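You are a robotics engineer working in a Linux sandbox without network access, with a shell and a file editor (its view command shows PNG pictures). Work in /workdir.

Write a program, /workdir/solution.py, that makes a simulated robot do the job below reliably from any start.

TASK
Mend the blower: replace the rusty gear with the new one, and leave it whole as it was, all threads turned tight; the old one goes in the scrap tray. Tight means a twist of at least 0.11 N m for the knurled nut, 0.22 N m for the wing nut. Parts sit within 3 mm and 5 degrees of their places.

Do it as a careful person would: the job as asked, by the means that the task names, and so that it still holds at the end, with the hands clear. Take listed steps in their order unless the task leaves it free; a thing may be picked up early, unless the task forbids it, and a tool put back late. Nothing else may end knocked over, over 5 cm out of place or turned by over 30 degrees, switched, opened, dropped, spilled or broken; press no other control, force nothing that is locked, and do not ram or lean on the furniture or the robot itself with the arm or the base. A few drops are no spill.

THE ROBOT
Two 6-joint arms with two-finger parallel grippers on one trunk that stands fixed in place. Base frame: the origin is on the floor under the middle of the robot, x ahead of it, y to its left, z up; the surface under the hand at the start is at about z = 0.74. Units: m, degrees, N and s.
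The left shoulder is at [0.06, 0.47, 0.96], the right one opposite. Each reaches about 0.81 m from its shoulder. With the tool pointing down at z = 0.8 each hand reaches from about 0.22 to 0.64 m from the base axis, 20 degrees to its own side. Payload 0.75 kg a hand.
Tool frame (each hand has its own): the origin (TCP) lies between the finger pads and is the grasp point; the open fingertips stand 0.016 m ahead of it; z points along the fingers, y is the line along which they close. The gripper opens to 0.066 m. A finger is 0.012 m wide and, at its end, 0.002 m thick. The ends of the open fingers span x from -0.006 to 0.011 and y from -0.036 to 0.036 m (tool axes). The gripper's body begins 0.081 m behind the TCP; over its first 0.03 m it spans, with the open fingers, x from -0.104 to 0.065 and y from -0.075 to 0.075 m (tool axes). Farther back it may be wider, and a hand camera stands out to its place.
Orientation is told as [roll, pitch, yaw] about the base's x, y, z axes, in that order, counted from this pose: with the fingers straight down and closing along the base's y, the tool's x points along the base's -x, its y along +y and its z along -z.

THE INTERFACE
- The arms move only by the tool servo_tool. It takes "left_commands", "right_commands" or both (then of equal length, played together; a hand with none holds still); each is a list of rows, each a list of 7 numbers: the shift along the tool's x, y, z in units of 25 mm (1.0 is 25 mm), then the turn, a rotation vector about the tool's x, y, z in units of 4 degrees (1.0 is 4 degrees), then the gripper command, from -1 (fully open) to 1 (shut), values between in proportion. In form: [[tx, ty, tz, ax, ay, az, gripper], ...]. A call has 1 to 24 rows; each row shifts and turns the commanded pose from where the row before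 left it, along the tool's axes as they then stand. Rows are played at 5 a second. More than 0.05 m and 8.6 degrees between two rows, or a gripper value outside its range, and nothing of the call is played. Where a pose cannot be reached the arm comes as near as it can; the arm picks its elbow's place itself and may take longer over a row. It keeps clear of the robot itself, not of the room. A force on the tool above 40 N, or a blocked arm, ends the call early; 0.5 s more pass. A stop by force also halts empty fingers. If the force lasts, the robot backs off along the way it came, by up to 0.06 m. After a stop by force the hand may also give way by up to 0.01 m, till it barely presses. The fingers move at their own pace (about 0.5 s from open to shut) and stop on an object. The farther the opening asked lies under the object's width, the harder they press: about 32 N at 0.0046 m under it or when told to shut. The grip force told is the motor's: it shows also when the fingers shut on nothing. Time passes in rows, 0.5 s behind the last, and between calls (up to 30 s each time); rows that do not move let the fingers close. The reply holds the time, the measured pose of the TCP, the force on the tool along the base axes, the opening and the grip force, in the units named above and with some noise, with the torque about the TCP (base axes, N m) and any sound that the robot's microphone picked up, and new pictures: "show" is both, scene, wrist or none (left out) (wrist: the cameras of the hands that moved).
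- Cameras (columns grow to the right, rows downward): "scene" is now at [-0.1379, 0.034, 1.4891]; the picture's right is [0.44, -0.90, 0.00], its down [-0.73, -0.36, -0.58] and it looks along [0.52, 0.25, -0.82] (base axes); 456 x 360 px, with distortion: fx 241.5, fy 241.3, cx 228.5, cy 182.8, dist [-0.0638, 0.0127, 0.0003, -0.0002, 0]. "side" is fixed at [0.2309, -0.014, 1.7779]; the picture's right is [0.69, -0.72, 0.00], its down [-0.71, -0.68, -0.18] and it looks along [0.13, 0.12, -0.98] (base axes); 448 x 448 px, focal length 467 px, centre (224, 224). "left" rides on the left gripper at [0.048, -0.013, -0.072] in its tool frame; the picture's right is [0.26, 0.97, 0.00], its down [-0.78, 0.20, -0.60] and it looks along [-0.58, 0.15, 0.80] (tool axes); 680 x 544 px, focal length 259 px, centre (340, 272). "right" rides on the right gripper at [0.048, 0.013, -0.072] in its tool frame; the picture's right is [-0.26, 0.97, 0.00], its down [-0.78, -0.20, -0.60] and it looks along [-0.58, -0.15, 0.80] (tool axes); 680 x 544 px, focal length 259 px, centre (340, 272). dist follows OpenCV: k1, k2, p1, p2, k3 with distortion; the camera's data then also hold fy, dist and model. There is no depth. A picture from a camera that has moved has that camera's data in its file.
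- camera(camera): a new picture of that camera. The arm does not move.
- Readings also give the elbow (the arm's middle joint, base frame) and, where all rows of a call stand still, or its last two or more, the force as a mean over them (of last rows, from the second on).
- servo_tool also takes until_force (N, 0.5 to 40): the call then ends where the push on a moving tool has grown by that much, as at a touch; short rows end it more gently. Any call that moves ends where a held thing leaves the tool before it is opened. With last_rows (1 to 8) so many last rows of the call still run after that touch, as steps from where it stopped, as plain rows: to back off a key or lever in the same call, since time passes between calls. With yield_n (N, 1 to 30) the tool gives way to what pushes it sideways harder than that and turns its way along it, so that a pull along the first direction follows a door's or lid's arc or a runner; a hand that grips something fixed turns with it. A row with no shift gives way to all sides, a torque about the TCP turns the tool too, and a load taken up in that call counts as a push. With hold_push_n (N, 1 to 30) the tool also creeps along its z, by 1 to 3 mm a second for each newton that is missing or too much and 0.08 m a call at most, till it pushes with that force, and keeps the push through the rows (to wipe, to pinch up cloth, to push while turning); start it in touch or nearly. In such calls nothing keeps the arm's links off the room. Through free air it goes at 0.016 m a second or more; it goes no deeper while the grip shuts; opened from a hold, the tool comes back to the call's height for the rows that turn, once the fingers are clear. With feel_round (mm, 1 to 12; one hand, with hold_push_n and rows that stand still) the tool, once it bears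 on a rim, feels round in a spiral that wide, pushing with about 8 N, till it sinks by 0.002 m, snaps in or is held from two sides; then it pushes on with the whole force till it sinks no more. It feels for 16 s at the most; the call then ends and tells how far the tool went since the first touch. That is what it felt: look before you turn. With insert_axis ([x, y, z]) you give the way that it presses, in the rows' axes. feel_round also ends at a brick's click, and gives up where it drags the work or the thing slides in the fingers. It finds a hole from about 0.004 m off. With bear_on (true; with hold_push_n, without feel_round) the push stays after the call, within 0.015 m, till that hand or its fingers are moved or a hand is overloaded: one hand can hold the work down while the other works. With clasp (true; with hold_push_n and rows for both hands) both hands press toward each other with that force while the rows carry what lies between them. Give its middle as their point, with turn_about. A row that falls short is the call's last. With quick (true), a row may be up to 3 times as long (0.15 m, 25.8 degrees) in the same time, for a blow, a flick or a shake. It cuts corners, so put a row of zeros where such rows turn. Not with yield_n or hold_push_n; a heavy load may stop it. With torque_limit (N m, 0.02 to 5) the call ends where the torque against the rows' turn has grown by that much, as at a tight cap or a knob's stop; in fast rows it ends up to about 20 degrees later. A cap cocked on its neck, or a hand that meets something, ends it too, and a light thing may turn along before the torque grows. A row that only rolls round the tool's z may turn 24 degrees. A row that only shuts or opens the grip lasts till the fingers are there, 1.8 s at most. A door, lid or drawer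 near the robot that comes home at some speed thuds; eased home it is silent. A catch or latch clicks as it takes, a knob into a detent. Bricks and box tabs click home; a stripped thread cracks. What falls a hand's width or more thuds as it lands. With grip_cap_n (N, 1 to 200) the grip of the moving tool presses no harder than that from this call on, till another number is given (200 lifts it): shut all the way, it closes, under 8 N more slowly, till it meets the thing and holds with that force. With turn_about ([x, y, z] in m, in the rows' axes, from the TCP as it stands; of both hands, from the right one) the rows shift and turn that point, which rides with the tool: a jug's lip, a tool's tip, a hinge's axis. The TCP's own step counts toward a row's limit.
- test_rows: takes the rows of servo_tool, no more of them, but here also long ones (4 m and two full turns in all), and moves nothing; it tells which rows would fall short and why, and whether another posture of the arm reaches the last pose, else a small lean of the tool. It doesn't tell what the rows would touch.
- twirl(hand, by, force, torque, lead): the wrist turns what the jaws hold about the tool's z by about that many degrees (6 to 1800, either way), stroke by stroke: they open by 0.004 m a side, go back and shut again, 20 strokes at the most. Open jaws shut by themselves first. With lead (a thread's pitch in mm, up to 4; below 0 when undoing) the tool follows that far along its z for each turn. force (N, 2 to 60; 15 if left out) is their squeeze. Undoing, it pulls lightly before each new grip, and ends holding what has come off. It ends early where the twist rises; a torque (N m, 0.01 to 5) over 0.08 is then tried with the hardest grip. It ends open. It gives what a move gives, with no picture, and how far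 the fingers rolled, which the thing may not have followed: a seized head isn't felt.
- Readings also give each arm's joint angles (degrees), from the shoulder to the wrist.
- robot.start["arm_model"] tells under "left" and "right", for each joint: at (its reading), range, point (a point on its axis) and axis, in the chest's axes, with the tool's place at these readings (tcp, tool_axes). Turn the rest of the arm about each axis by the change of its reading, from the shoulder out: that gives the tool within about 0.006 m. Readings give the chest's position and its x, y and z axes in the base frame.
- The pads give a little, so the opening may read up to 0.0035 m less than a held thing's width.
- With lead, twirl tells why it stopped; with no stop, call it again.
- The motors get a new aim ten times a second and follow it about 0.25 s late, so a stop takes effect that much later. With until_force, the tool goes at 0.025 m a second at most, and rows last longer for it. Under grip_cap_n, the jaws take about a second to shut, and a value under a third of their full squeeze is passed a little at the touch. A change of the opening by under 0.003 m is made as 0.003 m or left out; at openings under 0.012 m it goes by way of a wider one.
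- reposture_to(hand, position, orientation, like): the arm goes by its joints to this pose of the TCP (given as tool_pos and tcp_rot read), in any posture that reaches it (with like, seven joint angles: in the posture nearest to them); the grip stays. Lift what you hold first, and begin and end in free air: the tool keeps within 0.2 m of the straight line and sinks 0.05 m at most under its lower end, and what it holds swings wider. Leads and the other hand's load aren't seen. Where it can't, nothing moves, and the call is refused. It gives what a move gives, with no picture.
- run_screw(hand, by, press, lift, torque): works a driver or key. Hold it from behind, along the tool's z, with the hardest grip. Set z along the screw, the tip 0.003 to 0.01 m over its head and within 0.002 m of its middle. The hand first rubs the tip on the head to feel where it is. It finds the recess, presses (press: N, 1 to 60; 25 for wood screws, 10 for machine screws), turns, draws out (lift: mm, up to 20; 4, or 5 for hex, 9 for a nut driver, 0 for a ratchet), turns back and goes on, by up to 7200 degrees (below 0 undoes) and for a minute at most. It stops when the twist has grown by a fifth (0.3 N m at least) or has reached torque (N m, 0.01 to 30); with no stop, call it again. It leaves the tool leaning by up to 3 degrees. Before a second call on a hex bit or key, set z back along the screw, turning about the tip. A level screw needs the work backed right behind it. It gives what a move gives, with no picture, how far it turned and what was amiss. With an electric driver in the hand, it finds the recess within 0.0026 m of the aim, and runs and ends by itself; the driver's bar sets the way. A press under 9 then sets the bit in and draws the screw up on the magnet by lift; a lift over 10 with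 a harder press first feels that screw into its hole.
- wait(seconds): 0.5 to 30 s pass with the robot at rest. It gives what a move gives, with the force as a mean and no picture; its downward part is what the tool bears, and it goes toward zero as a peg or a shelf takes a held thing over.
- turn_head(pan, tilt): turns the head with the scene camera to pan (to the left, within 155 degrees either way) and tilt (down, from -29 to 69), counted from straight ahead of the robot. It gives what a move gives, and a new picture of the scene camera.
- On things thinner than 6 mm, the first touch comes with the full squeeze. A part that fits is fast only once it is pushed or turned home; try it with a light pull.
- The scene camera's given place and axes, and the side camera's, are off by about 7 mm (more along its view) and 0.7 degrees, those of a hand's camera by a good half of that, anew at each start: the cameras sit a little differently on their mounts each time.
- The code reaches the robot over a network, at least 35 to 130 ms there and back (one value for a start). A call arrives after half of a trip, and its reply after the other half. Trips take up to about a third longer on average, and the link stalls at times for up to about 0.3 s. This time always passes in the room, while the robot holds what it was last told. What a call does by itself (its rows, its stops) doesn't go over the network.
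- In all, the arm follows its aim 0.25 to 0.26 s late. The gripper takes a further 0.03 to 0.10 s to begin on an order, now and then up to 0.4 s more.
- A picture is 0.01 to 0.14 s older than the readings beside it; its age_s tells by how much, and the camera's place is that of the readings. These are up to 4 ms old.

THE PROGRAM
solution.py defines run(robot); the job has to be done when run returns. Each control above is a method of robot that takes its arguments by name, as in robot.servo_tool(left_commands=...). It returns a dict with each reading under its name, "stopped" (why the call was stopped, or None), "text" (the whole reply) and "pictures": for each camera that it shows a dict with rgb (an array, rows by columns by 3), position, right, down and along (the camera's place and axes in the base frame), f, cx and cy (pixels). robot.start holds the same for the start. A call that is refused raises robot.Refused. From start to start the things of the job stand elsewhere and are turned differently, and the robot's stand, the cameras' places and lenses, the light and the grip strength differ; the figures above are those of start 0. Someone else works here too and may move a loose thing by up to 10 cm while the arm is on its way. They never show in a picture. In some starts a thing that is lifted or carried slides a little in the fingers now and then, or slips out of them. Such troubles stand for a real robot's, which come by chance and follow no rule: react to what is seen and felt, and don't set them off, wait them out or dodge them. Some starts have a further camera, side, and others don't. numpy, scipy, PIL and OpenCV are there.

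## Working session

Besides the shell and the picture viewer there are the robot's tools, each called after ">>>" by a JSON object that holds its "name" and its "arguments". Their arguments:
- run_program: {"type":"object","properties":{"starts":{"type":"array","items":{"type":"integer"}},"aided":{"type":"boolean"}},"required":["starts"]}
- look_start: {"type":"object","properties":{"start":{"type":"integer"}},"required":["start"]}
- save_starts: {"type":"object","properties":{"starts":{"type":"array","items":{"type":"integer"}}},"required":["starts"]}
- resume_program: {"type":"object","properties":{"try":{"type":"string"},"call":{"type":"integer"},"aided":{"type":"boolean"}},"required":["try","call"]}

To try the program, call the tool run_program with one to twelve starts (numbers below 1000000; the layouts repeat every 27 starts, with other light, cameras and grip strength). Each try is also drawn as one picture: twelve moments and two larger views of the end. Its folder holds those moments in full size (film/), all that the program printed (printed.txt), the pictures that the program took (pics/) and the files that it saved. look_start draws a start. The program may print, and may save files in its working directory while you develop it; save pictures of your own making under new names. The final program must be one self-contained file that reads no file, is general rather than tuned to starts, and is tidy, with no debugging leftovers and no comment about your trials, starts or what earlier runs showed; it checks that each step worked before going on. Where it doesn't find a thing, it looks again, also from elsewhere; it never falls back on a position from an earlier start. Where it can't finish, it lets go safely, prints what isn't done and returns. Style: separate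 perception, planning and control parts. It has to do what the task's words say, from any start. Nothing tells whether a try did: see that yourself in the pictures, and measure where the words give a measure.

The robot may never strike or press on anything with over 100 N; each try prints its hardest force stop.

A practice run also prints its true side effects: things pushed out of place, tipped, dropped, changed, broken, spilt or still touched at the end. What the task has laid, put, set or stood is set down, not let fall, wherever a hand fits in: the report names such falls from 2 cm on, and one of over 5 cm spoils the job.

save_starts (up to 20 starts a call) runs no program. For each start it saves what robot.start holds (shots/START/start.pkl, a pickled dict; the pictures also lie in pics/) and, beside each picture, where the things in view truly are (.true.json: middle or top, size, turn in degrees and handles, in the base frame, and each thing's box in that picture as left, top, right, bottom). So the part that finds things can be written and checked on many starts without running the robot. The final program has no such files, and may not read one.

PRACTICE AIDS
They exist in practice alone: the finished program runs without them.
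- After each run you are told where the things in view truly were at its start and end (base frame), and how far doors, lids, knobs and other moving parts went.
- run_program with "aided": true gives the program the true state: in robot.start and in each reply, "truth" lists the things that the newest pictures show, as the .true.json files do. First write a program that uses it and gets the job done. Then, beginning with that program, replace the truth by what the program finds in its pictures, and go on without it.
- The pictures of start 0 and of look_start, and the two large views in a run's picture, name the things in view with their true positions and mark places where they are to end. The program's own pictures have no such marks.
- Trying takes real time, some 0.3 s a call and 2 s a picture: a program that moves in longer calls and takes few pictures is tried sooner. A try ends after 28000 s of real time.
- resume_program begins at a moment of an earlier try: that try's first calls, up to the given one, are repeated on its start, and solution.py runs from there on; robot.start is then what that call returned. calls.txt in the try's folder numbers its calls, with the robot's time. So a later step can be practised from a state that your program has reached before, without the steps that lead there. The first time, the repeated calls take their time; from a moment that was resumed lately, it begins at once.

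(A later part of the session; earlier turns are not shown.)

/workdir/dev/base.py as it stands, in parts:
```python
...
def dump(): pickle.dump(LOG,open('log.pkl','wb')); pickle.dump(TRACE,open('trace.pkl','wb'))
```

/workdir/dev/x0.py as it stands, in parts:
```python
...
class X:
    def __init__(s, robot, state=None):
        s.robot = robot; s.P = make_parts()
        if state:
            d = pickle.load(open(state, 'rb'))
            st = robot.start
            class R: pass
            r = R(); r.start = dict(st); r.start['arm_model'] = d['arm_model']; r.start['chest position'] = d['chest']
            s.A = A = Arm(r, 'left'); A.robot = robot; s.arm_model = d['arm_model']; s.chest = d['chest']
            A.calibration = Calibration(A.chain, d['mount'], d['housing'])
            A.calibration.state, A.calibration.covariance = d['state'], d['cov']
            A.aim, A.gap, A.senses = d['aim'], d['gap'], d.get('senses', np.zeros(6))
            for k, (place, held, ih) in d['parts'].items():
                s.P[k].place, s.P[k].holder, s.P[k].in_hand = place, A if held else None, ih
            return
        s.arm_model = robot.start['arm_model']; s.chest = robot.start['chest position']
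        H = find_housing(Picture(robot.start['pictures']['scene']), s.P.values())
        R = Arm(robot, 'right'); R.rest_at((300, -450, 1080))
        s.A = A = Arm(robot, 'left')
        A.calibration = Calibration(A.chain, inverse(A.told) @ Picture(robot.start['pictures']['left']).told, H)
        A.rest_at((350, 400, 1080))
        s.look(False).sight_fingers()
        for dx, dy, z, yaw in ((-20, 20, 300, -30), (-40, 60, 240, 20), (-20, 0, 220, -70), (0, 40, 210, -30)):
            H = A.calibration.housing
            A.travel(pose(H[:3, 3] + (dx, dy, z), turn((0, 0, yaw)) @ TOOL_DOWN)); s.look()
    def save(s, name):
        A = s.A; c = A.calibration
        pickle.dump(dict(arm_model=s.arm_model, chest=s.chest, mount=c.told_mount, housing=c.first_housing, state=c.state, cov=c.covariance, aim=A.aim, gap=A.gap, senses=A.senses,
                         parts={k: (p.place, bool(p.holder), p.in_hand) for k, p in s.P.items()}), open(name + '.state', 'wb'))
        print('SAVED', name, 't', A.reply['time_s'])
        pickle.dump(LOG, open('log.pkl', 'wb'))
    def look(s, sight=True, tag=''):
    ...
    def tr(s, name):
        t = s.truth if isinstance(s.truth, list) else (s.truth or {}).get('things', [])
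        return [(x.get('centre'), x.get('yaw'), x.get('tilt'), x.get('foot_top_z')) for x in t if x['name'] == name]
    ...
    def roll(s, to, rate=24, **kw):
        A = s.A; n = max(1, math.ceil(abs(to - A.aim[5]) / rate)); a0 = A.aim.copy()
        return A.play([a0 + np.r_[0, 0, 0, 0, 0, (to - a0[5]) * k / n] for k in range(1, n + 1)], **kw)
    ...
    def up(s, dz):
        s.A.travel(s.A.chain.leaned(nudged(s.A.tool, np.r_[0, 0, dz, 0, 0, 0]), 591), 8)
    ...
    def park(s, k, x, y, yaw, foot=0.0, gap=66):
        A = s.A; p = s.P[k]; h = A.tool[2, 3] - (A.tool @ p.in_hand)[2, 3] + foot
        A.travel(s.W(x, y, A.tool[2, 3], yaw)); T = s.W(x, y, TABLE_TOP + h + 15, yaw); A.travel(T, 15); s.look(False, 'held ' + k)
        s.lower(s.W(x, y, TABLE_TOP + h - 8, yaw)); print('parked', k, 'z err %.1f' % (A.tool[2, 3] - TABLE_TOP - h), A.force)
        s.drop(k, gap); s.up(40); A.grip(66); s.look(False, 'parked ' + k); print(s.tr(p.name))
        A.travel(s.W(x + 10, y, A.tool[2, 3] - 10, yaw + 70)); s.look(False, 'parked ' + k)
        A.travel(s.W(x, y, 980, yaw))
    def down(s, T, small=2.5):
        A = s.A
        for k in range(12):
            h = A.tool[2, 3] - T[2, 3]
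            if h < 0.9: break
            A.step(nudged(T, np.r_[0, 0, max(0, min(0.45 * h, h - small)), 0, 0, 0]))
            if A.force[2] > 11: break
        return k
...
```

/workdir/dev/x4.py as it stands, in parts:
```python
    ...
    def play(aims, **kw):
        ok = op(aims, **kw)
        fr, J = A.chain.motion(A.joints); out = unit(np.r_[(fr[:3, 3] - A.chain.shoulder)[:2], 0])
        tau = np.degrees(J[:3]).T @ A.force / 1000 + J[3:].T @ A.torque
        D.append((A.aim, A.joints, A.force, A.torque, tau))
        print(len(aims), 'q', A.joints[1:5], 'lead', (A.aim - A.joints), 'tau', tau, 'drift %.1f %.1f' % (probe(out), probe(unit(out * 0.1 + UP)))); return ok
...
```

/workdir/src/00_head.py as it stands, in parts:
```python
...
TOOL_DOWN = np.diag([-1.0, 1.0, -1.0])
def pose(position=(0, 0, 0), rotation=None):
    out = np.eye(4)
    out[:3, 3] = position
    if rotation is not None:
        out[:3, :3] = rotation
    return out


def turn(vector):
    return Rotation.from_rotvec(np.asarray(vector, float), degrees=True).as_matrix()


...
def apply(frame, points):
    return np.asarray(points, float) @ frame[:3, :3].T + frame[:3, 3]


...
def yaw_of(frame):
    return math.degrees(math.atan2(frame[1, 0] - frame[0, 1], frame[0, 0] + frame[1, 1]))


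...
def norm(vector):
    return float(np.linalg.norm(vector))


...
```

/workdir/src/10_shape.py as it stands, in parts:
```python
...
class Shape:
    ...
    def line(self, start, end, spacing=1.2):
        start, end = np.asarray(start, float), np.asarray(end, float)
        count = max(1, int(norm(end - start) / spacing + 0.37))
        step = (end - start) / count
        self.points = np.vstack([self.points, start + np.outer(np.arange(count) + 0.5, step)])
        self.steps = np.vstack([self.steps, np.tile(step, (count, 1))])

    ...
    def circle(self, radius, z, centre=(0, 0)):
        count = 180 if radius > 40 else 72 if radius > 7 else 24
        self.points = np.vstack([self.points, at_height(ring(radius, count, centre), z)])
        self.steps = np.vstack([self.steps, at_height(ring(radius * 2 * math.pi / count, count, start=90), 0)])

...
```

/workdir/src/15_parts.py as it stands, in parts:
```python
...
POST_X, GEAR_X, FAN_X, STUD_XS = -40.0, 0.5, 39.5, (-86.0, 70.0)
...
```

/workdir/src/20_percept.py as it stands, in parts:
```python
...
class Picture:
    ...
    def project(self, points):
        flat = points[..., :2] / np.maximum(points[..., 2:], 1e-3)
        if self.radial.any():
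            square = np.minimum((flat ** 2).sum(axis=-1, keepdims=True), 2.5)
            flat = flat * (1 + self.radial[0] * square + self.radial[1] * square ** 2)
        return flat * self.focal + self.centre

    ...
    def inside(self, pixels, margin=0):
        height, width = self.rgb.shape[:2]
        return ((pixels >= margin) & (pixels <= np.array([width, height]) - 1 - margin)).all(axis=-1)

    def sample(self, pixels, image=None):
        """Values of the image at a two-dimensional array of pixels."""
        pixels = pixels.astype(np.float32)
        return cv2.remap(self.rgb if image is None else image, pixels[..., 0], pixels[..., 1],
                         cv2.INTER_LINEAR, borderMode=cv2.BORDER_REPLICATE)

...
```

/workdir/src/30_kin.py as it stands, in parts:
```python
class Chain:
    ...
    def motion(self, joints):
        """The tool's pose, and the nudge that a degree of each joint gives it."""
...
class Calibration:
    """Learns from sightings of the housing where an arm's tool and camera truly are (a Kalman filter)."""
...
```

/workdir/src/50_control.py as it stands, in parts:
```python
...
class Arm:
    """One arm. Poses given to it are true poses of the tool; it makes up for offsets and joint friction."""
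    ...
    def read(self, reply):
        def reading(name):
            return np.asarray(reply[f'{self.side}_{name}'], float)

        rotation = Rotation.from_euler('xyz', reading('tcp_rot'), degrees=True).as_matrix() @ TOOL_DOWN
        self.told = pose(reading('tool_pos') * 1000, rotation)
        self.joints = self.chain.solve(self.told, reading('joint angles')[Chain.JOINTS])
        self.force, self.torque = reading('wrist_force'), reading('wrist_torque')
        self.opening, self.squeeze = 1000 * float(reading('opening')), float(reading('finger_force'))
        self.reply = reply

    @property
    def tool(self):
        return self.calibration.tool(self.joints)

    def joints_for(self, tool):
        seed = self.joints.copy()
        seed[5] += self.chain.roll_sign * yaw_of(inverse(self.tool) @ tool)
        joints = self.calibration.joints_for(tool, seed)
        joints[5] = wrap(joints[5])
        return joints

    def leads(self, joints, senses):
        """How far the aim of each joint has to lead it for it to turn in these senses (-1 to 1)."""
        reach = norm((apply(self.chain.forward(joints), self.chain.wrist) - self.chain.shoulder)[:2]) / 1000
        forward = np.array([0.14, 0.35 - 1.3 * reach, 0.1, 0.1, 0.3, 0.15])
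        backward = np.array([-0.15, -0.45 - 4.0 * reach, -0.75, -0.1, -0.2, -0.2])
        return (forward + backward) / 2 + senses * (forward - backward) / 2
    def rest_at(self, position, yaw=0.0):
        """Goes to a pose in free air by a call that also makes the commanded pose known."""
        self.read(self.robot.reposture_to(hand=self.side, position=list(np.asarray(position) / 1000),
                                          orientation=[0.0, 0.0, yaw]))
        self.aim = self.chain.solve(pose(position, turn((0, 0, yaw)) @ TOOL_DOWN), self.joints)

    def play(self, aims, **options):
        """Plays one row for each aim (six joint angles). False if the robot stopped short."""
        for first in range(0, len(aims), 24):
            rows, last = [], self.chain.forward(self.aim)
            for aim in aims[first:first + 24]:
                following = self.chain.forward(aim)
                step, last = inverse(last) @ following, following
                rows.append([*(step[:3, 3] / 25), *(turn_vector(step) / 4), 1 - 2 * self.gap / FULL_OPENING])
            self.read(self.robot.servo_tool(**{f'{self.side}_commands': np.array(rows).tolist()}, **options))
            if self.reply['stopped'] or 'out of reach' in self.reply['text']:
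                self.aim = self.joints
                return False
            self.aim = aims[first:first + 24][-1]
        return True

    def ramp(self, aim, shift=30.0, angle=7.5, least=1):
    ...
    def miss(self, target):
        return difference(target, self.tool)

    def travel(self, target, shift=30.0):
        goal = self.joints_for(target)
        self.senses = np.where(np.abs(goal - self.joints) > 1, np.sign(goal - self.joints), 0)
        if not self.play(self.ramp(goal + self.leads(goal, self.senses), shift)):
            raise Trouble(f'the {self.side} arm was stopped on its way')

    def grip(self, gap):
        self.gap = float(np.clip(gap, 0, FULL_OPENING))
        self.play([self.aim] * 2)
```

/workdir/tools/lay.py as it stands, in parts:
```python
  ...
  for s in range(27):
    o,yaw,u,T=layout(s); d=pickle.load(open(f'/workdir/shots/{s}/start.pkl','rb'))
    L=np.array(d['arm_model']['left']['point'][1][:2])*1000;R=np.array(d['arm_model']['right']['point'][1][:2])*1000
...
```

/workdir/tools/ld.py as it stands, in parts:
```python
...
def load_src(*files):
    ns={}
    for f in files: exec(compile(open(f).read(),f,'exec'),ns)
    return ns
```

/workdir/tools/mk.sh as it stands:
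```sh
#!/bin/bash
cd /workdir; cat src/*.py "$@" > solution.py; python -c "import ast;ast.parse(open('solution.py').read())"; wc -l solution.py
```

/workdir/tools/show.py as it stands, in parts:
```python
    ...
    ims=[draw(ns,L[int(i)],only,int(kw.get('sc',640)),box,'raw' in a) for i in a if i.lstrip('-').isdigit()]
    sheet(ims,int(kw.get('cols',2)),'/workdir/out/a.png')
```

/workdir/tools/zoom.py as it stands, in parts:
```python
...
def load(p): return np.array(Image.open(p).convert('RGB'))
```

>>> {"name": "resume_program", "arguments": {"try": "runs/016_start4", "call": 513, "aided": true}}

```text
start 4: the program ran to its end; ended at 657 s after 385 calls; force stops 0; side effects: none; picture: runs/027_start4/film.png
truly, at the start (base frame, m): blower housing middle [0.404, 0.052, 0.81], turned -86.0 degrees; new gear middle [0.505, 0.27, 0.757], turned -135.0 degrees; crank wheel middle [0.399, 0.112, 0.836], turned -86.0 degrees; gear bridge middle [0.402, 0.08, 0.83], turned -86.0 degrees; crank middle [0.361, 0.11, 0.886], turned -176.0 degrees; knurled nut middle [0.399, 0.112, 0.879], turned -86.0 degrees; wing nut middle [0.396, 0.158, 0.846], turned -86.0 degrees; wing nut middle [0.407, 0.003, 0.846], turned -86.0 degrees; rusty gear middle [0.402, 0.072, 0.808], turned -86.0 degrees; tray top [0.409, -0.175, 0.744], turned -80.0 degrees; scrap tray middle [0.409, -0.175, 0.754], turned -80.0 degrees
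truly, at the end (base frame, m): blower housing middle [0.404, 0.053, 0.81], turned -86.0 degrees; new gear middle [0.505, 0.27, 0.757], turned -135.0 degrees; crank wheel middle [0.399, 0.113, 0.836], turned -85.0 degrees; gear bridge middle [0.402, 0.081, 0.83], turned -86.0 degrees; crank middle [0.289, 0.404, 0.769], turned -117.0 degrees; knurled nut middle [0.33, 0.258, 0.748], turned 141.0 degrees; wing nut middle [0.414, 0.315, 0.752], turned 150.0 degrees; wing nut middle [0.407, 0.003, 0.848], turned 85.0 degrees; rusty gear middle [0.402, 0.072, 0.808], turned -86.0 degrees; tray top [0.409, -0.175, 0.744], turned -80.0 degrees; scrap tray middle [0.409, -0.175, 0.754], turned -80.0 degrees; blower leaflet middle [0.673, 0.203, 0.873], turned -95.0 degrees
1.46  0.03  1.75 -0.04] drift 4.1 205.1
1 q [56.86 37.39 -5.03 86.02] lead [-0.08 -1.12  0.72  0.06 -0.85  0.14] tau [-0.19  1.23  3.35  0.02  3.38 -0.  ] drift 3.8 206.7
1 q [56.93 37.47 -5.03 85.52] lead [-0.06 -0.96  0.65  0.06 -0.82  0.12] tau [-0.32  0.22  1.97 -0.06  2.34  0.01] drift 3.2 207.0
1 q [56.93 37.57 -5.03 85.05] lead [-0.04 -0.84  0.55  0.06 -0.49  0.09] tau [-0.25 -2.59 -1.82 -0.21 -0.48 -0.03] drift 2.9 205.2
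n 4 [-0.61  0.55 -0.63  0.01  0.06 -0.27] tilt 2.2
2 q [56.94 37.64 -4.86 85.1 ] lead [-0.07 -0.84  0.48 -0.11 -0.54  0.06] tau [ 0.3  -1.45  0.56  0.17  1.51  0.04] drift 2.9 205.3
8 q [56.76 37.76 -4.92 85.55] lead [ 0.03 -0.67  0.35 -0.05 -0.99  0.59] tau [ 0.01 -5.09 -1.34 -0.19  1.53 -0.09] drift 2.8 207.1
2 q [56.9  37.57 -4.98 85.02] lead [ 0.01 -0.8   0.55  0.   -0.46  0.04] tau [-0.01 -2.68 -1.97 -0.12 -0.62 -0.05] drift 2.8 207.1
7 q [55.2  36.59 -5.01 87.05] lead [ 0.   -3.69  0.43  0.04 -0.29  0.07] tau [ 0.18  3.05  1.51  0.14 -0.17  0.03] drift 7.2 189.8
8 q [54.76 36.63 -4.96 87.05] lead [ 0.   -3.25  0.4  -0.01 -0.29 -0.43] tau [ 0.   -0.09 -2.13 -0.01 -2.55  0.01] drift 7.2 189.7
2 q [54.73 38.16 -4.96 86.2 ] lead [ 0.08 -2.29 -0.15 -0.02  0.11 -0.  ] tau [-0.16  1.83  1.31 -0.05  0.34 -0.02] drift 6.1 193.6
3 q [55.61 37.68 -4.98 85.66] lead [ 0.11 -0.53  0.34  0.01 -0.39  0.01] tau [-0.28 -2.53 -1.74 -0.16 -0.43  0.04] drift 4.4 204.3
1 q [57.05 36.99 -5.   85.99] lead [ 0.07 -1.27  1.03  0.03 -0.93  0.13] tau [-0.88  2.72  4.96 -0.13  4.21  0.02] drift 3.6 207.9
1 q [56.93 37.28 -5.03 85.68] lead [ 0.01 -0.96  0.74  0.05 -0.81  0.07] tau [-0.22 -1.25 -0.59 -0.08  0.17  0.04] drift 3.4 207.2
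1 q [57.3  37.11 -5.06 85.68] lead [-0.17 -1.17  0.91  0.09 -0.94  0.25] tau [-0.22  0.75  2.64  0.03  2.84  0.05] drift 3.6 208.3
n 4 [ 0.72  0.14  1.33 -0.46 -0.21  0.37] tilt 1.7
2 q [57.16 37.45 -5.03 85.26] lead [-0.15 -1.04  0.57  0.06 -0.52  0.23] tau [ 0.6  -7.35 -5.74 -0.   -2.2  -0.  ] drift 3.6 208.3
8 q [57.4  36.93 -5.02 85.96] lead [-0.05 -1.27  1.08  0.04 -1.22  1.19] tau [ 0.38 -5.72 -2.86 -0.14  0.05 -0.03] drift 3.8 210.3
2 q [57.58 36.7  -4.95 85.99] lead [-0.02 -1.46  1.31 -0.02 -1.25  0.42] tau [-0.62  1.74  4.17 -0.1   4.09 -0.  ] drift 3.8 210.3
7 q [55.5  35.99 -4.89 87.49] lead [-0.05 -3.66  0.86 -0.06 -0.54 -0.  ] tau [ 0.72  0.08 -2.2   0.13 -2.83 -0.02] drift 6.7 191.1
8 q [55.15 35.59 -4.83 87.84] lead [ 0.01 -3.31  1.26 -0.12 -0.89 -0.52] tau [ 0.16  1.7   0.45  0.02 -0.56 -0.01] drift 6.8 191.2
```

```bash
cd /workdir; cat runs/027_start4/printed.txt | cut -c1-200
```

```text
parked wing0 z err -5.1 [-2.8  0.8 11.9]
[([0.414, 0.315, 0.752], 150.0, 0, [0.74, 0.764]), ([0.407, 0.003, 0.846], -86.0, 0, [0.834, 0.858])]
11 q [48.11 38.41 -4.84 86.93] lead [ 0.21 -0.48 -0.78 -0.14  0.34 -0.4 ] tau [-0.58  1.88  4.24 -0.05  3.81  0.06] drift 9.5 171.7
2 q [48.95 36.94 -5.12 87.81] lead [ 0.03 -1.32  0.68  0.14 -0.54 -0.09] tau [-0.26  2.25  4.54  0.    3.99 -0.01] drift 10.0 172.4
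7 q [53.61 39.07 -4.95 85.14] lead [-0.07 -0.13 -0.62 -0.03  0.18  0.12] tau [ 0.35 -1.99 -1.45  0.09 -0.39  0.01] drift 4.3 194.3
  view 3  sup 0.89 len 612 [-1.24 -0.86 -0.24 -0.01 -0.1   0.06]
2 q [55.38 39.04 -4.97 84.67] lead [-0.08 -0.43 -0.59 -0.02  0.1   0.25] tau [-0.28  2.28  4.12  0.06  3.36 -0.02] drift 3.2 199.6
1 q [55.95 38.76 -4.97 84.75] lead [-0.04 -0.5  -0.31 -0.01 -0.39  0.19] tau [ 0.67  0.99  3.2   0.35  3.28 -0.05] drift 2.4 201.9
1 q [56.43 38.6  -4.95 84.57] lead [ 0.15 -0.71 -0.15 -0.04 -0.55  0.09] tau [-0.6   2.45  4.9  -0.06  4.4  -0.02] drift 2.4 202.4
1 q [56.38 38.69 -4.92 84.33] lead [ 0.2  -0.56 -0.24 -0.07 -0.47 -0.03] tau [-0.47  0.82  2.8  -0.08  2.86 -0.05] drift 2.5 204.4
1 q [56.42 38.82 -5.   83.72] lead [ 0.2  -0.5  -0.37  0.02  0.08 -0.43] tau [-0.19 -1.67 -1.04 -0.09 -0.16  0.02] drift 2.1 203.6
n 5 [-1.16  1.05 -0.    0.58  0.44 -0.27] tilt 2.8
2 q [56.47 38.81 -4.88 83.84] lead [ 0.06 -0.56 -0.36 -0.1  -0.04  0.05] tau [-0.34 -0.62  1.35 -0.04  1.88  0.04] drift 2.0 203.6
8 q [56.47 38.6  -5.13 85.03] lead [ 0.23 -0.55 -0.15  0.14 -1.22  1.  ] tau [-0.31 -5.83 -1.43 -0.24  1.94 -0.03] drift 3.1 205.1
2 q [56.54 38.51 -5.1  84.02] lead [ 0.12 -0.62 -0.06  0.12 -0.22  0.42] tau [-0.48  0.21  1.5  -0.16  1.75 -0.03] drift 3.1 205.4
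7 q [55.52 35.61 -5.18 87.38] lead [-0.07 -3.81  0.83  0.08 -0.68  0.12] tau [ 0.17  2.46  1.26  0.2  -0.09  0.02] drift 7.0 190.1
8 q [54.85 36.2  -5.05 86.77] lead [-0.1  -3.14  0.24 -0.05 -0.07 -0.67] tau [ 0.58  0.21 -2.27  0.19 -2.92 -0.01] drift 7.3 190.3
2 q [54.69 37.61 -5.08 86.43] lead [-0.08 -2.25  0.5   0.11 -0.23  0.26] tau [ 0.47 -2.08 -3.83 -0.01 -3.18 -0.02] drift 5.8 193.8
3 q [56.12 37.56 -5.05 86.1 ] lead [-0.09 -0.86  0.56  0.08 -0.42  0.14] tau [-0.09  0.01  1.46  0.03  1.75 -0.04] drift 4.1 205.1
1 q [56.86 37.39 -5.03 86.02] lead [-0.08 -1.12  0.72  0.06 -0.85  0.14] tau [-0.19  1.23  3.35  0.02  3.38 -0.  ] drift 3.8 206.7
1 q [56.93 37.47 -5.03 85.52] lead [-0.06 -0.96  0.65  0.06 -0.82  0.12] tau [-0.32  0.22  1.97 -0.06  2.34  0.01] drift 3.2 207.0
1 q [56.93 37.57 -5.03 85.05] lead [-0.04 -0.84  0.55  0.06 -0.49  0.09] tau [-0.25 -2.59 -1.82 -0.21 -0.48 -0.03] drift 2.9 205.2
n 4 [-0.61  0.55 -0.63  0.01  0.06 -0.27] tilt 2.2
2 q [56.94 37.64 -4.86 85.1 ] lead [-0.07 -0.84  0.48 -0.11 -0.54  0.06] tau [ 0.3  -1.45  0.56  0.17  1.51  0.04] drift 2.9 205.3
8 q [56.76 37.76 -4.92 85.55] lead [ 0.03 -0.67  0.35 -0.05 -0.99  0.59] tau [ 0.01 -5.09 -1.34 -0.19  1.53 -0.09] drift 2.8 207.1
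2 q [56.9  37.57 -4.98 85.02] lead [ 0.01 -0.8   0.55  0.   -0.46  0.04] tau [-0.01 -2.68 -1.97 -0.12 -0.62 -0.05] drift 2.8 207.1
7 q [55.2  36.59 -5.01 87.05] lead [ 0.   -3.69  0.43  0.04 -0.29  0.07] tau [ 0.18  3.05  1.51  0.14 -0.17  0.03] drift 7.2 189.8
8 q [54.76 36.63 -4.96 87.05] lead [ 0.   -3.25  0.4  -0.01 -0.29 -0.43] tau [ 0.   -0.09 -2.13 -0.01 -2.55  0.01] drift 7.2 189.7
2 q [54.73 38.16 -4.96 86.2 ] lead [ 0.08 -2.29 -0.15 -0.02  0.11 -0.  ] tau [-0.16  1.83  1.31 -0.05  0.34 -0.02] drift 6.1 193.6
3 q [55.61 37.68 -4.98 85.66] lead [ 0.11 -0.53  0.34  0.01 -0.39  0.01] tau [-0.28 -2.53 -1.74 -0.16 -0.43  0.04] drift 4.4 204.3
1 q [57.05 36.99 -5.   85.99] lead [ 0.07 -1.27  1.03  0.03 -0.93  0.13] tau [-0.88  2.72  4.96 -0.13  4.21  0.02] drift 3.6 207.9
1 q [56.93 37.28 -5.03 85.68] lead [ 0.01 -0.96  0.74  0.05 -0.81  0.07] tau [-0.22 -1.25 -0.59 -0.08  0.17  0.04] drift 3.4 207.2
1 q [57.3  37.11 -5.06 85.68] lead [-0.17 -1.17  0.91  0.09 -0.94  0.25] tau [-0.22  0.75  2.64  0.03  2.84  0.05] drift 3.6 208.3
n 4 [ 0.72  0.14  1.33 -0.46 -0.21  0.37] tilt 1.7
2 q [57.16 37.45 -5.03 85.26] lead [-0.15 -1.04  0.57  0.06 -0.52  0.23] tau [ 0.6  -7.35 -5.74 -0.   -2.2  -0.  ] drift 3.6 208.3
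8 q [57.4  36.93 -5.02 85.96] lead [-0.05 -1.27  1.08  0.04 -1.22  1.19] tau [ 0.38 -5.72 -2.86 -0.14  0.05 -0.03] drift 3.8 210.3
2 q [57.58 36.7  -4.95 85.99] lead [-0.02 -1.46  1.31 -0.02 -1.25  0.42] tau [-0.62  1.74  4.17 -0.1   4.09 -0.  ] drift 3.8 210.3
7 q [55.5  35.99 -4.89 87.49] lead [-0.05 -3.66  0.86 -0.06 -0.54 -0.  ] tau [ 0.72  0.08 -2.2   0.13 -2.83 -0.02] drift 6.7 191.1
8 q [55.15 35.59 -4.83 87.84] lead [ 0.01 -3.31  1.26 -0.12 -0.89 -0.52] tau [ 0.16  1.7   0.45  0.02 -0.56 -0.01] drift 6.8 191.2
```

```bash
cd /workdir; cat > dev/x5.py <<'EOF'
import pickle
def run(robot):
    rng = np.random.default_rng(int(robot.start['left_tool_pos'][0] * 1e4))
    R = Arm(robot, 'right'); R.rest_at((300, -450, 1080))
    A = Arm(robot, 'left'); A.rest_at((350, 400, 1080)); D = []
    A.calibration = Calibration(A.chain, np.eye(4), np.eye(4))
    def rec(tag):
        D.append(dict(tag=tag, aim=A.aim.copy(), q=A.joints.copy(), F=A.force, T=A.torque, raw=np.array(A.reply['left_joint angles'])))
    for k in range(14):
        r = rng.uniform(280, 500); b = rng.uniform(-55, -10); z = rng.uniform(960, 1000)
        T = pose(A.chain.shoulder * (1, 1, 0) + (r * math.cos(math.radians(b)), r * math.sin(math.radians(b)), z), turn((0, 0, rng.uniform(-90, 30))) @ TOOL_DOWN)
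        A.travel(T); rec('travel')
        for j in range(9):
            d = rng.normal(size=6) * (0.3, 1.0, 0.7, 0.3, 0.5, 1.0)
            A.play([A.aim + d] * (1 if j % 2 else 3)); rec('step%d' % (j % 2))
    pickle.dump((D, robot.start['arm_model'], robot.start['chest position']), open('D.pkl', 'wb'))
EOF
tools/mk.sh dev/x5.py
```

```text
880 solution.py
```

>>> {"name": "run_program", "arguments": {"starts": [4,7,10], "aided": true}}

```text
start 4: the program ran to its end; ended at 163 s after 142 calls; force stops 0; side effects: none; picture: runs/028_start4/film.png
truly, at the start (base frame, m): blower housing middle [0.404, 0.052, 0.81], turned -86.0 degrees; new gear middle [0.505, 0.27, 0.757], turned -135.0 degrees; crank wheel middle [0.399, 0.112, 0.836], turned -86.0 degrees; gear bridge middle [0.402, 0.08, 0.83], turned -86.0 degrees; crank middle [0.361, 0.11, 0.886], turned -176.0 degrees; knurled nut middle [0.399, 0.112, 0.879], turned -86.0 degrees; wing nut middle [0.396, 0.158, 0.846], turned -86.0 degrees; wing nut middle [0.407, 0.003, 0.846], turned -86.0 degrees; rusty gear middle [0.402, 0.072, 0.808], turned -86.0 degrees; tray top [0.409, -0.175, 0.744], turned -80.0 degrees; scrap tray middle [0.409, -0.175, 0.754], turned -80.0 degrees
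truly, at the end (base frame, m): blower housing middle [0.404, 0.052, 0.81], turned -86.0 degrees; new gear middle [0.505, 0.27, 0.757], turned -135.0 degrees; crank wheel middle [0.399, 0.112, 0.836], turned -86.0 degrees; gear bridge middle [0.402, 0.08, 0.83], turned -86.0 degrees; crank middle [0.361, 0.11, 0.886], turned -176.0 degrees; knurled nut middle [0.399, 0.112, 0.879], turned -86.0 degrees; wing nut middle [0.396, 0.158, 0.846], turned -86.0 degrees; wing nut middle [0.407, 0.003, 0.846], turned -86.0 degrees; rusty gear middle [0.402, 0.072, 0.808], turned -86.0 degrees; tray top [0.409, -0.175, 0.744], turned -80.0 degrees; blower leaflet middle [0.673, 0.203, 0.873], turned -95.0 degrees; scrap tray middle [0.409, -0.175, 0.754], turned -80.0 degrees

start 7: the program ran to its end; ended at 162 s after 142 calls; force stops 0; side effects: none; picture: runs/028_start7/film.png
truly, at the start (base frame, m): blower housing middle [0.44, 0.034, 0.81], turned -95.0 degrees; new gear middle [0.49, 0.247, 0.757], turned -107.0 degrees; crank wheel middle [0.445, 0.094, 0.836], turned -95.0 degrees; gear bridge middle [0.443, 0.062, 0.83], turned -95.0 degrees; crank middle [0.408, 0.098, 0.886], turned 175.0 degrees; knurled nut middle [0.445, 0.094, 0.879], turned -95.0 degrees; wing nut middle [0.449, 0.14, 0.846], turned -95.0 degrees; wing nut middle [0.436, -0.015, 0.846], turned -95.0 degrees; rusty gear middle [0.442, 0.054, 0.808], turned -95.0 degrees; tray top [0.476, -0.242, 0.744], turned -79.0 degrees; scrap tray middle [0.476, -0.242, 0.754], turned -79.0 degrees; blower leaflet middle [0.708, 0.156, 0.873], turned -81.0 degrees
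truly, at the end (base frame, m): blower housing middle [0.44, 0.034, 0.81], turned -95.0 degrees; new gear middle [0.49, 0.247, 0.757], turned -107.0 degrees; crank wheel middle [0.445, 0.094, 0.836], turned -95.0 degrees; gear bridge middle [0.443, 0.062, 0.83], turned -95.0 degrees; crank middle [0.408, 0.098, 0.886], turned 175.0 degrees; knurled nut middle [0.445, 0.094, 0.879], turned -95.0 degrees; wing nut middle [0.449, 0.14, 0.846], turned -95.0 degrees; wing nut middle [0.436, -0.015, 0.846], turned -95.0 degrees; rusty gear middle [0.442, 0.054, 0.808], turned -95.0 degrees; tray top [0.476, -0.242, 0.744], turned -79.0 degrees; blower leaflet middle [0.708, 0.156, 0.873], turned -81.0 degrees; scrap tray middle [0.476, -0.242, 0.754], turned -79.0 degrees

start 10: the program ran to its end; ended at 158 s after 142 calls; force stops 0; side effects: none; picture: runs/028_start10/film.png
truly, at the start (base frame, m): blower housing middle [0.373, 0.236, 0.81], turned -120.0 degrees; new gear middle [0.301, 0.505, 0.757], turned 144.0 degrees; crank wheel middle [0.403, 0.288, 0.836], turned -120.0 degrees; gear bridge middle [0.387, 0.26, 0.83], turned -120.0 degrees; crank middle [0.37, 0.306, 0.886], turned 150.0 degrees; knurled nut middle [0.403, 0.288, 0.879], turned -120.0 degrees; wing nut middle [0.426, 0.328, 0.846], turned -120.0 degrees; wing nut middle [0.348, 0.192, 0.846], turned -120.0 degrees; rusty gear middle [0.383, 0.252, 0.808], turned -120.0 degrees; tray top [0.344, -0.089, 0.744], turned -72.0 degrees
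truly, at the end (base frame, m): blower housing middle [0.373, 0.236, 0.81], turned -120.0 degrees; new gear middle [0.301, 0.505, 0.757], turned 144.0 degrees; crank wheel middle [0.403, 0.288, 0.836], turned -120.0 degrees; gear bridge middle [0.387, 0.26, 0.83], turned -120.0 degrees; crank middle [0.37, 0.306, 0.886], turned 150.0 degrees; knurled nut middle [0.403, 0.288, 0.879], turned -120.0 degrees; wing nut middle [0.426, 0.328, 0.846], turned -120.0 degrees; wing nut middle [0.348, 0.192, 0.846], turned -120.0 degrees; rusty gear middle [0.383, 0.252, 0.808], turned -120.0 degrees; tray top [0.344, -0.089, 0.744], turned -72.0 degrees; blower leaflet middle [0.689, 0.133, 0.873], turned -99.0 degrees
```

```bash
cd /workdir; cat > tools/lead.py <<'EOF'
import sys,pickle,glob,numpy as np
sys.path.insert(0,'tools'); from ld import load_src
ns=load_src(*sorted(glob.glob('src/*.py'))); np.set_printoptions(precision=2,suppress=True,linewidth=200)
for run in ('028_start4','028_start7','028_start10'):
    D,am,ch=pickle.load(open(f'runs/{run}/D.pkl','rb')); C=ns['Chain']({'arm_model':am,'chest position':ch},'left')
    L=[];TW=[];TT=[];G=[];tags=[]
    for d in D:
        fr,J=C.motion(d['q']); w=ns['apply'](fr,C.wrist)
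        Jp=np.degrees(J[:3])/1000; Jw=Jp+np.cross(J[3:].T,(w-fr[:3,3])/1000).T
        L.append(d['aim']-d['q']); TW.append(Jw.T@d['F']); TT.append(J[3:].T@d['T']); tags.append(d['tag'])
        q=np.radians(d['q']); G.append([1,np.sin(q[1]+0.19),np.cos(q[1]+q[2]-np.pi/2)])
    L,TW,TT,G=map(np.array,(L,TW,TT,G)); tags=np.array(tags)
    print(run)
    for sel in ('step0','step1','travel'):
        m=tags==sel
        for j in range(6):
            X=np.c_[TW[:,j] if j<3 else TT[:,j],G if j in(1,2) else G[:,:1]][m]
            c,*_=np.linalg.lstsq(X,L[m,j],rcond=None); print(' ',sel,j,c,'res %.2f'%np.std(L[m,j]-X@c),'sd %.2f'%np.std(L[m,j]),'tau range',np.percentile(X[:,0],[3,97]))
EOF
python tools/lead.py
```

```text
028_start4
  step0 0 [-0.21 -0.05] res 0.12 sd 0.14 tau range [-0.5   0.53]
  step0 1 [-0.51  1.06 -0.45 -1.81] res 0.22 sd 0.81 tau range [-1.6   2.99]
  step0 2 [-0.22 -2.24 -0.81  2.18] res 0.24 sd 0.35 tau range [-1.31  1.75]
  step0 3 [-0.76 -0.02] res 0.12 sd 0.13 tau range [-0.08  0.07]
  step0 4 [-0.73  0.16] res 0.23 sd 0.27 tau range [-0.27  0.29]
  step0 5 [-4.51  0.  ] res 0.19 sd 0.23 tau range [-0.05  0.05]
  step1 0 [-0.23 -0.07] res 0.11 sd 0.13 tau range [-0.48  0.57]
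  step1 1 [-0.5   6.22 -0.26 -7.17] res 0.19 sd 0.84 tau range [-2.02  2.89]
  step1 2 [-0.25 -0.64 -0.55  0.5 ] res 0.21 sd 0.36 tau range [-1.23  1.66]
  step1 3 [-1.17  0.  ] res 0.11 sd 0.13 tau range [-0.11  0.07]
  step1 4 [-0.73  0.09] res 0.21 sd 0.26 tau range [-0.28  0.28]
  step1 5 [-4.79  0.02] res 0.25 sd 0.29 tau range [-0.06  0.05]
  travel 0 [-0.8  -0.14] res 0.22 sd 0.29 tau range [-0.31  0.43]
  travel 1 [-0.62 -5.21 -0.11  4.58] res 0.20 sd 0.96 tau range [-1.14  2.85]
  travel 2 [ -0.29  16.23  -0.04 -16.89] res 0.22 sd 0.54 tau range [-1.21  1.82]
  travel 3 [0.88 0.  ] res 0.09 sd 0.10 tau range [-0.08  0.08]
  travel 4 [-1.02  0.05] res 0.22 sd 0.30 tau range [-0.27  0.26]
  travel 5 [-8.43 -0.09] res 0.29 sd 0.37 tau range [-0.04  0.05]
028_start7
  step0 0 [-0.23 -0.01] res 0.11 sd 0.13 tau range [-0.48  0.48]
  step0 1 [-0.53  0.06 -0.94 -0.55] res 0.25 sd 0.83 tau range [-1.67  2.84]
  step0 2 [-0.23  0.11 -0.11 -0.33] res 0.24 sd 0.34 tau range [-1.51  1.66]
  step0 3 [-0.79  0.01] res 0.11 sd 0.12 tau range [-0.11  0.1 ]
  step0 4 [-0.69 -0.07] res 0.19 sd 0.25 tau range [-0.34  0.34]
  step0 5 [-2.12 -0.06] res 0.18 sd 0.19 tau range [-0.08  0.06]
  step1 0 [-0.23  0.  ] res 0.14 sd 0.15 tau range [-0.49  0.54]
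  step1 1 [-0.57  1.19 -1.11 -1.69] res 0.24 sd 0.89 tau range [-1.77  2.55]
  step1 2 [-0.27 -1.11 -0.38  1.  ] res 0.22 sd 0.37 tau range [-1.49  1.75]
  step1 3 [-1.19  0.01] res 0.14 sd 0.16 tau range [-0.1   0.09]
  step1 4 [-0.7  -0.08] res 0.21 sd 0.27 tau range [-0.32  0.34]
  step1 5 [-3.76 -0.04] res 0.20 sd 0.24 tau range [-0.07  0.06]
  travel 0 [-0.58 -0.02] res 0.19 sd 0.24 tau range [-0.36  0.46]
  travel 1 [ -0.56  11.22   0.54 -12.33] res 0.25 sd 0.98 tau range [-1.63  2.81]
  travel 2 [-0.29 -7.4  -1.09  7.63] res 0.37 sd 0.60 tau range [-1.46  2.  ]
  travel 3 [-1.16  0.04] res 0.09 sd 0.11 tau range [-0.09  0.06]
  travel 4 [-0.73 -0.03] res 0.25 sd 0.32 tau range [-0.33  0.32]
  travel 5 [-7.71 -0.08] res 0.37 sd 0.43 tau range [-0.06  0.03]
028_start10
  step0 0 [-0.2   0.03] res 0.13 sd 0.14 tau range [-0.4   0.52]
  step0 1 [-0.49 -3.29 -0.84  2.86] res 0.24 sd 0.80 tau range [-1.83  3.14]
  step0 2 [-0.25 -0.11 -0.03 -0.21] res 0.25 sd 0.40 tau range [-1.64  2.22]
  step0 3 [-0.76  0.02] res 0.12 sd 0.13 tau range [-0.08  0.07]
  step0 4 [-0.68 -0.02] res 0.21 sd 0.27 tau range [-0.33  0.34]
  step0 5 [-3.06  0.04] res 0.16 sd 0.18 tau range [-0.05  0.04]
  step1 0 [-0.21  0.05] res 0.12 sd 0.13 tau range [-0.34  0.49]
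  step1 1 [-0.52 -3.32 -0.74  2.87] res 0.23 sd 0.77 tau range [-1.48  2.94]
  step1 2 [-0.3   0.15 -0.09 -0.47] res 0.25 sd 0.44 tau range [-1.58  2.06]
  step1 3 [-0.48  0.06] res 0.13 sd 0.14 tau range [-0.09  0.07]
  step1 4 [-0.78  0.  ] res 0.19 sd 0.28 tau range [-0.34  0.33]
  step1 5 [-3.83  0.  ] res 0.18 sd 0.21 tau range [-0.06  0.05]
  travel 0 [-0.06  0.08] res 0.17 sd 0.17 tau range [-0.24  0.43]
  travel 1 [-0.61 -1.84  0.08  1.07] res 0.18 sd 0.94 tau range [-1.36  2.38]
  travel 2 [-0.25 -1.42 -0.97  1.53] res 0.28 sd 0.61 tau range [-1.71  1.93]
  travel 3 [ 0.18 -0.01] res 0.09 sd 0.09 tau range [-0.05  0.07]
  travel 4 [-0.77 -0.05] res 0.26 sd 0.34 tau range [-0.32  0.34]
  travel 5 [-7.67 -0.01] res 0.21 sd 0.32 tau range [-0.06  0.03]
```

```bash
cd /workdir; cat > tools/lead.py <<'EOF'
import sys,pickle,glob,numpy as np
sys.path.insert(0,'tools'); from ld import load_src
ns=load_src(*sorted(glob.glob('src/*.py'))); np.set_printoptions(precision=2,suppress=True,linewidth=200)
L=[];TW=[];TT=[];G=[];tags=[];DQ=[]
for run in ('028_start4','028_start7','028_start10'):
    D,am,ch=pickle.load(open(f'runs/{run}/D.pkl','rb')); C=ns['Chain']({'arm_model':am,'chest position':ch},'left')
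    last=D[0]['q']
    for d in D:
        fr,J=C.motion(d['q']); w=ns['apply'](fr,C.wrist)
        Jp=np.degrees(J[:3])/1000; Jw=Jp+np.cross(J[3:].T,(w-fr[:3,3])/1000).T
        L.append(d['aim']-d['q']); TW.append(Jw.T@d['F']); TT.append(J[3:].T@d['T']); tags.append(d['tag']); DQ.append(d['q']-last); last=d['q']
        G.append([1,np.linalg.norm((w-C.shoulder)[:2])/1000])
L,TW,TT,G,DQ=map(np.array,(L,TW,TT,G,DQ)); tags=np.array(tags)
for j in range(6):
    for X in (np.c_[TW[:,j] if j<3 else TT[:,j],G],np.c_[TW[:,:3],TT[:,3:],G]):
        c,*_=np.linalg.lstsq(X,L[:,j],rcond=None); print(j,c,'res %.3f'%np.std(L[:,j]-X@c))
for j in range(6):
  for s in (-1,1):
    m=(DQ[:,j]*s>0.25)
    y=(TW[:,j] if j<3 else TT[:,j])[m]
    c,*_=np.linalg.lstsq(G[m],y,rcond=None); c2,*_=np.linalg.lstsq(G[m],L[m,j],rcond=None)
    print('edge',j,s,m.sum(),'tau',c,'%.2f'%np.std(y-G[m]@c),'lead',c2,'%.2f'%np.std(L[m,j]-G[m]@c2))
EOF
python tools/lead.py
```

```text
0 [-0.24  0.1  -0.26] res 0.142
0 [-0.25  0.    0.01 -0.35 -0.03 -0.16  0.11 -0.31] res 0.139
1 [-0.53  0.12 -2.32] res 0.253
1 [ 0.04 -0.55 -0.   -0.19 -0.6  -0.46  0.16 -2.41] res 0.208
2 [-0.27  0.08 -1.02] res 0.259
2 [-0.05  0.03 -0.28  0.21 -0.22  0.86  0.02 -0.88] res 0.247
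3 [-0.83 -0.09  0.25] res 0.124
3 [-0.05 -0.01 -0.   -0.91  0.01  0.25 -0.1   0.27] res 0.122
4 [-0.74 -0.27  0.7 ] res 0.224
4 [ 0.05 -0.01 -0.05 -0.07 -0.81 -0.57 -0.27  0.72] res 0.216
5 [-4.07  0.13 -0.34] res 0.213
5 [-0.03 -0.    0.    0.38 -0.02 -4.28  0.12 -0.31] res 0.211
edge 0 -1 61 tau [ 0.35 -0.42] 0.21 lead [-0.01 -0.36] 0.15
edge 0 1 72 tau [-0.36  0.56] 0.20 lead [ 0.19 -0.2 ] 0.10
edge 1 -1 72 tau [0.69 3.8 ] 0.66 lead [-0.47 -3.9 ] 0.37
edge 1 1 98 tau [-0.61 -1.48] 0.38 lead [ 0.4  -1.24] 0.21
edge 2 -1 117 tau [ 1.95 -1.35] 0.54 lead [-0.62 -0.28] 0.29
edge 2 1 98 tau [-1.12  0.62] 0.73 lead [ 0.58 -1.63] 0.32
edge 3 -1 76 tau [ 0.06 -0.07] 0.04 lead [-0.07  0.06] 0.10
edge 3 1 76 tau [-0.02 -0.1 ] 0.04 lead [-0.04  0.26] 0.11
edge 4 -1 92 tau [ 0.26 -0.08] 0.14 lead [-0.49  0.75] 0.25
edge 4 1 115 tau [-0.22 -0.04] 0.10 lead [-0.01  0.49] 0.22
edge 5 -1 148 tau [0.01 0.01] 0.02 lead [-0.04 -0.36] 0.18
edge 5 1 154 tau [ 0.   -0.05] 0.03 lead [ 0.2  -0.09] 0.19
```

```bash
cd /workdir; python - <<'EOF'
import pickle,numpy as np,cv2,sys,glob
sys.path.insert(0,'tools'); from ld import load_src
ns=load_src(*sorted(glob.glob('src/*.py')))
ims=[]
for s in (26,7,16,10,3,0,17,22):
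    st=pickle.load(open(f'shots/{s}/start.pkl','rb')); p=ns['Picture'](st['pictures']['scene'])
    xs=np.arange(900,-100,-3.0); ys=np.arange(800,-500,-3.0)
    P=np.stack(np.meshgrid(ys,xs),-1)[...,::-1]; P=np.concatenate([P,np.full(P.shape[:2]+(1,),740.)],-1)
    c=ns['apply'](ns['inverse'](p.told),P); px=p.project(c); im=p.sample(px)*p.inside(px)[...,None]
    im=np.clip(im*1.3,0,255).astype(np.uint8).copy()
    for x in (200,400,600): cv2.line(im,(0,int((900-x)/3)),(12,int((900-x)/3)),(255,255,0),1)
    for sy in (470,-470): cv2.circle(im,(int((800-sy)/3),int((900-60)/3)),int(585/3),(0,255,255),1)
    cv2.putText(im,str(s),(5,20),0,0.7,(255,255,255),2); ims.append(im)
cv2.imwrite('out/a.png',np.vstack([np.hstack(ims[i:i+4]) for i in (0,4)])[...,::-1])
EOF
```

```text
(no output)
```

View /workdir/out/a.png

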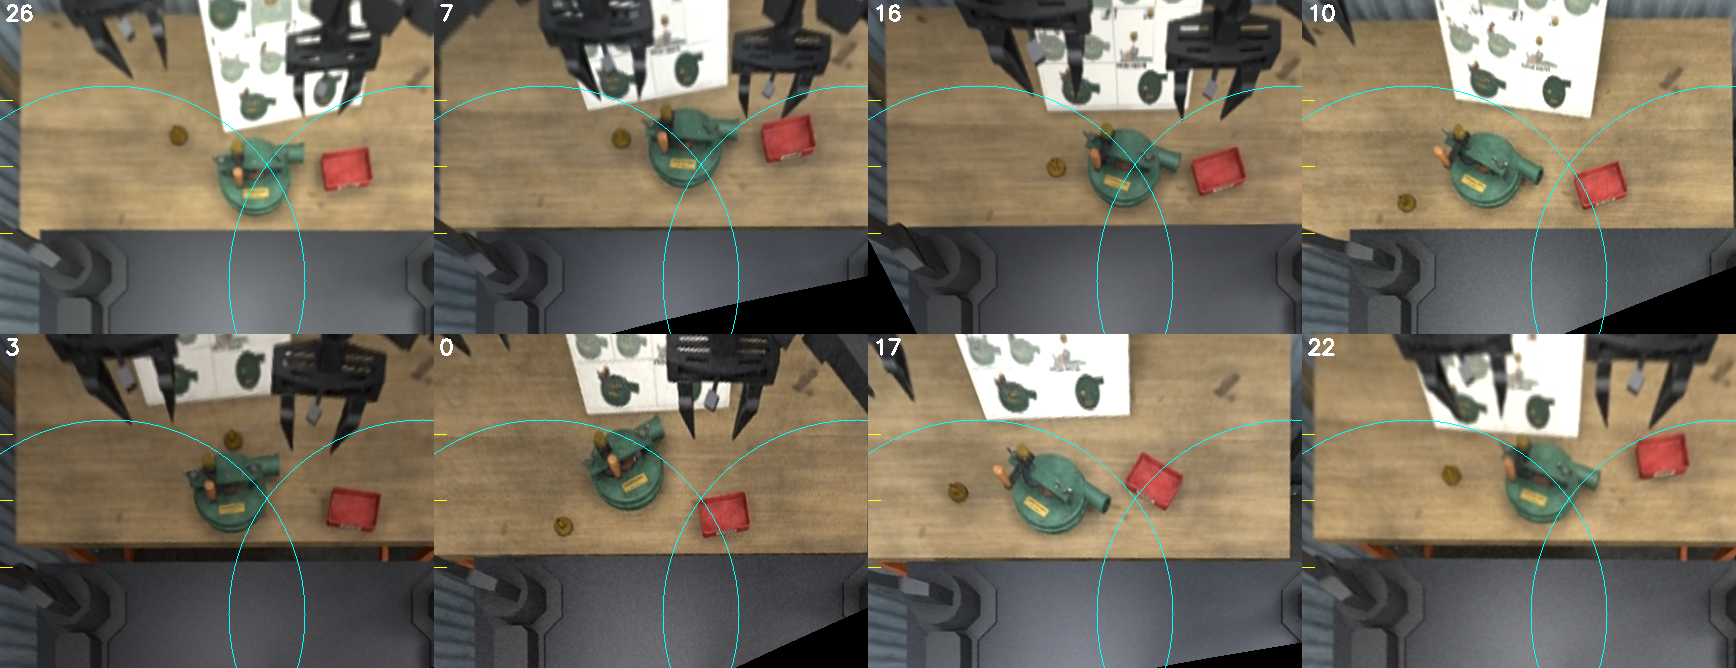

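```bash
cd /workdir; python - <<'EOF'
import pickle
st=pickle.load(open('shots/4/start.pkl','rb')); print(st['arm_model']['left']['range'],st['arm_model']['right']['range'])
EOF
python - <<'EOF'
import re
s=open('/workdir/src/50_control.py').read()
s=s.replace('''        self.reply = reply

''','''        self.reply = reply
        frame, slopes = self.chain.motion(self.joints)
        wrist = apply(frame, self.chain.wrist)
        self.moments = (np.degrees(slopes[:3]).T + np.cross(slopes[3:].T, wrist - frame[:3, 3]))[:3] @ self.force / 1000
        self.reach = norm((wrist - self.chain.shoulder)[:2]) / 1000

    @property
    def push(self):
        """The downward push of the tool in newtons, beyond the friction of a sinking shoulder."""
        return -(self.moments[1] + 0.6) / self.reach - 1.5

    def feel_aim(self):
        """Draws the remembered aim toward the one that the motors' torques tell of."""
        felt = np.array([0, 0.12 - 2.32 * self.reach, 0.08 - 1.02 * self.reach]) - (0.24, 0.53, 0.27) * self.moments
        drift = 0.15 * np.clip(felt - (self.aim - self.joints)[:3], -1.5, 1.5)
        self.aim = self.aim + np.r_[drift, 0, -drift[1] - drift[2], drift[0]]

''')
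s=s.replace('''            self.aim = aims[first:first + 24][-1]
        return True''','''            self.aim = aims[first:first + 24][-1]
        self.feel_aim()
        return True''')
open('/workdir/src/50_control.py','w').write(s)
EOF
cat > dev/x4.py <<'EOF'
def run(robot):
    x = X(robot, '/workdir/runs/016_start4/h0.state'); A = x.A
    def wn(k): return [t for t in x.tr('wing nut') if (t[0][1] > 0.08) == (k == 0)]
    x.up(80); x.roll(A.aim[5] - 90); A.rest_at((400, 250, 980), -40); x.park('wing0', 420, 300, -40, foot=0, gap=40)
    sx = STUD_XS[1]; hy = yaw_of(A.calibration.housing)
    A.travel(x.T(sx, 0, 220, hy)); A.grip(26); A.travel(x.T(sx, 0, 160, hy), 10); x.look()
    T = x.T(sx, 0, 124, hy); x.down(T); print(A.miss(T), 'push %.1f' % A.push)
    r0 = A.aim[5]; end = r0 + 90 + 50
    for k in range(10):
        T = x.T(sx, 0, 124 + 0.6 * k, yaw_of(A.tool @ pose(rotation=TOOL_DOWN)))
        if k == 0:
            for a in range(20, 141, 10):
                x.roll(r0 + a); print('   ', a, 'lead %.2f' % (A.aim[5] - A.joints[5]), A.torque, A.miss(T)[:3])
        else: x.roll(end)
        m = A.miss(T)[:3]; tq = A.torque
        x.roll(end - 90); A.grip(48); x.roll(end - 188); A.grip(26)
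        x.look(k % 3 == 0); print(k, m, tq, A.miss(T)[:3], 'lead', (A.aim - A.joints)[:3], 'op %.1f' % A.opening, wn(1))
    x.save('dog')
EOF
tools/mk.sh dev/x0.py dev/x4.py
```

```text
[[-175.0, 175.0], [-104.0, 70.0], [0.0, 0.0], [2.0, 178.0], [-175.0, 175.0], [-105.0, 126.0], [-175.0, 175.0]] [[-175.0, 175.0], [-104.0, 70.0], [0.0, 0.0], [2.0, 178.0], [-175.0, 175.0], [-105.0, 126.0], [-175.0, 175.0]]
1004 solution.py
```

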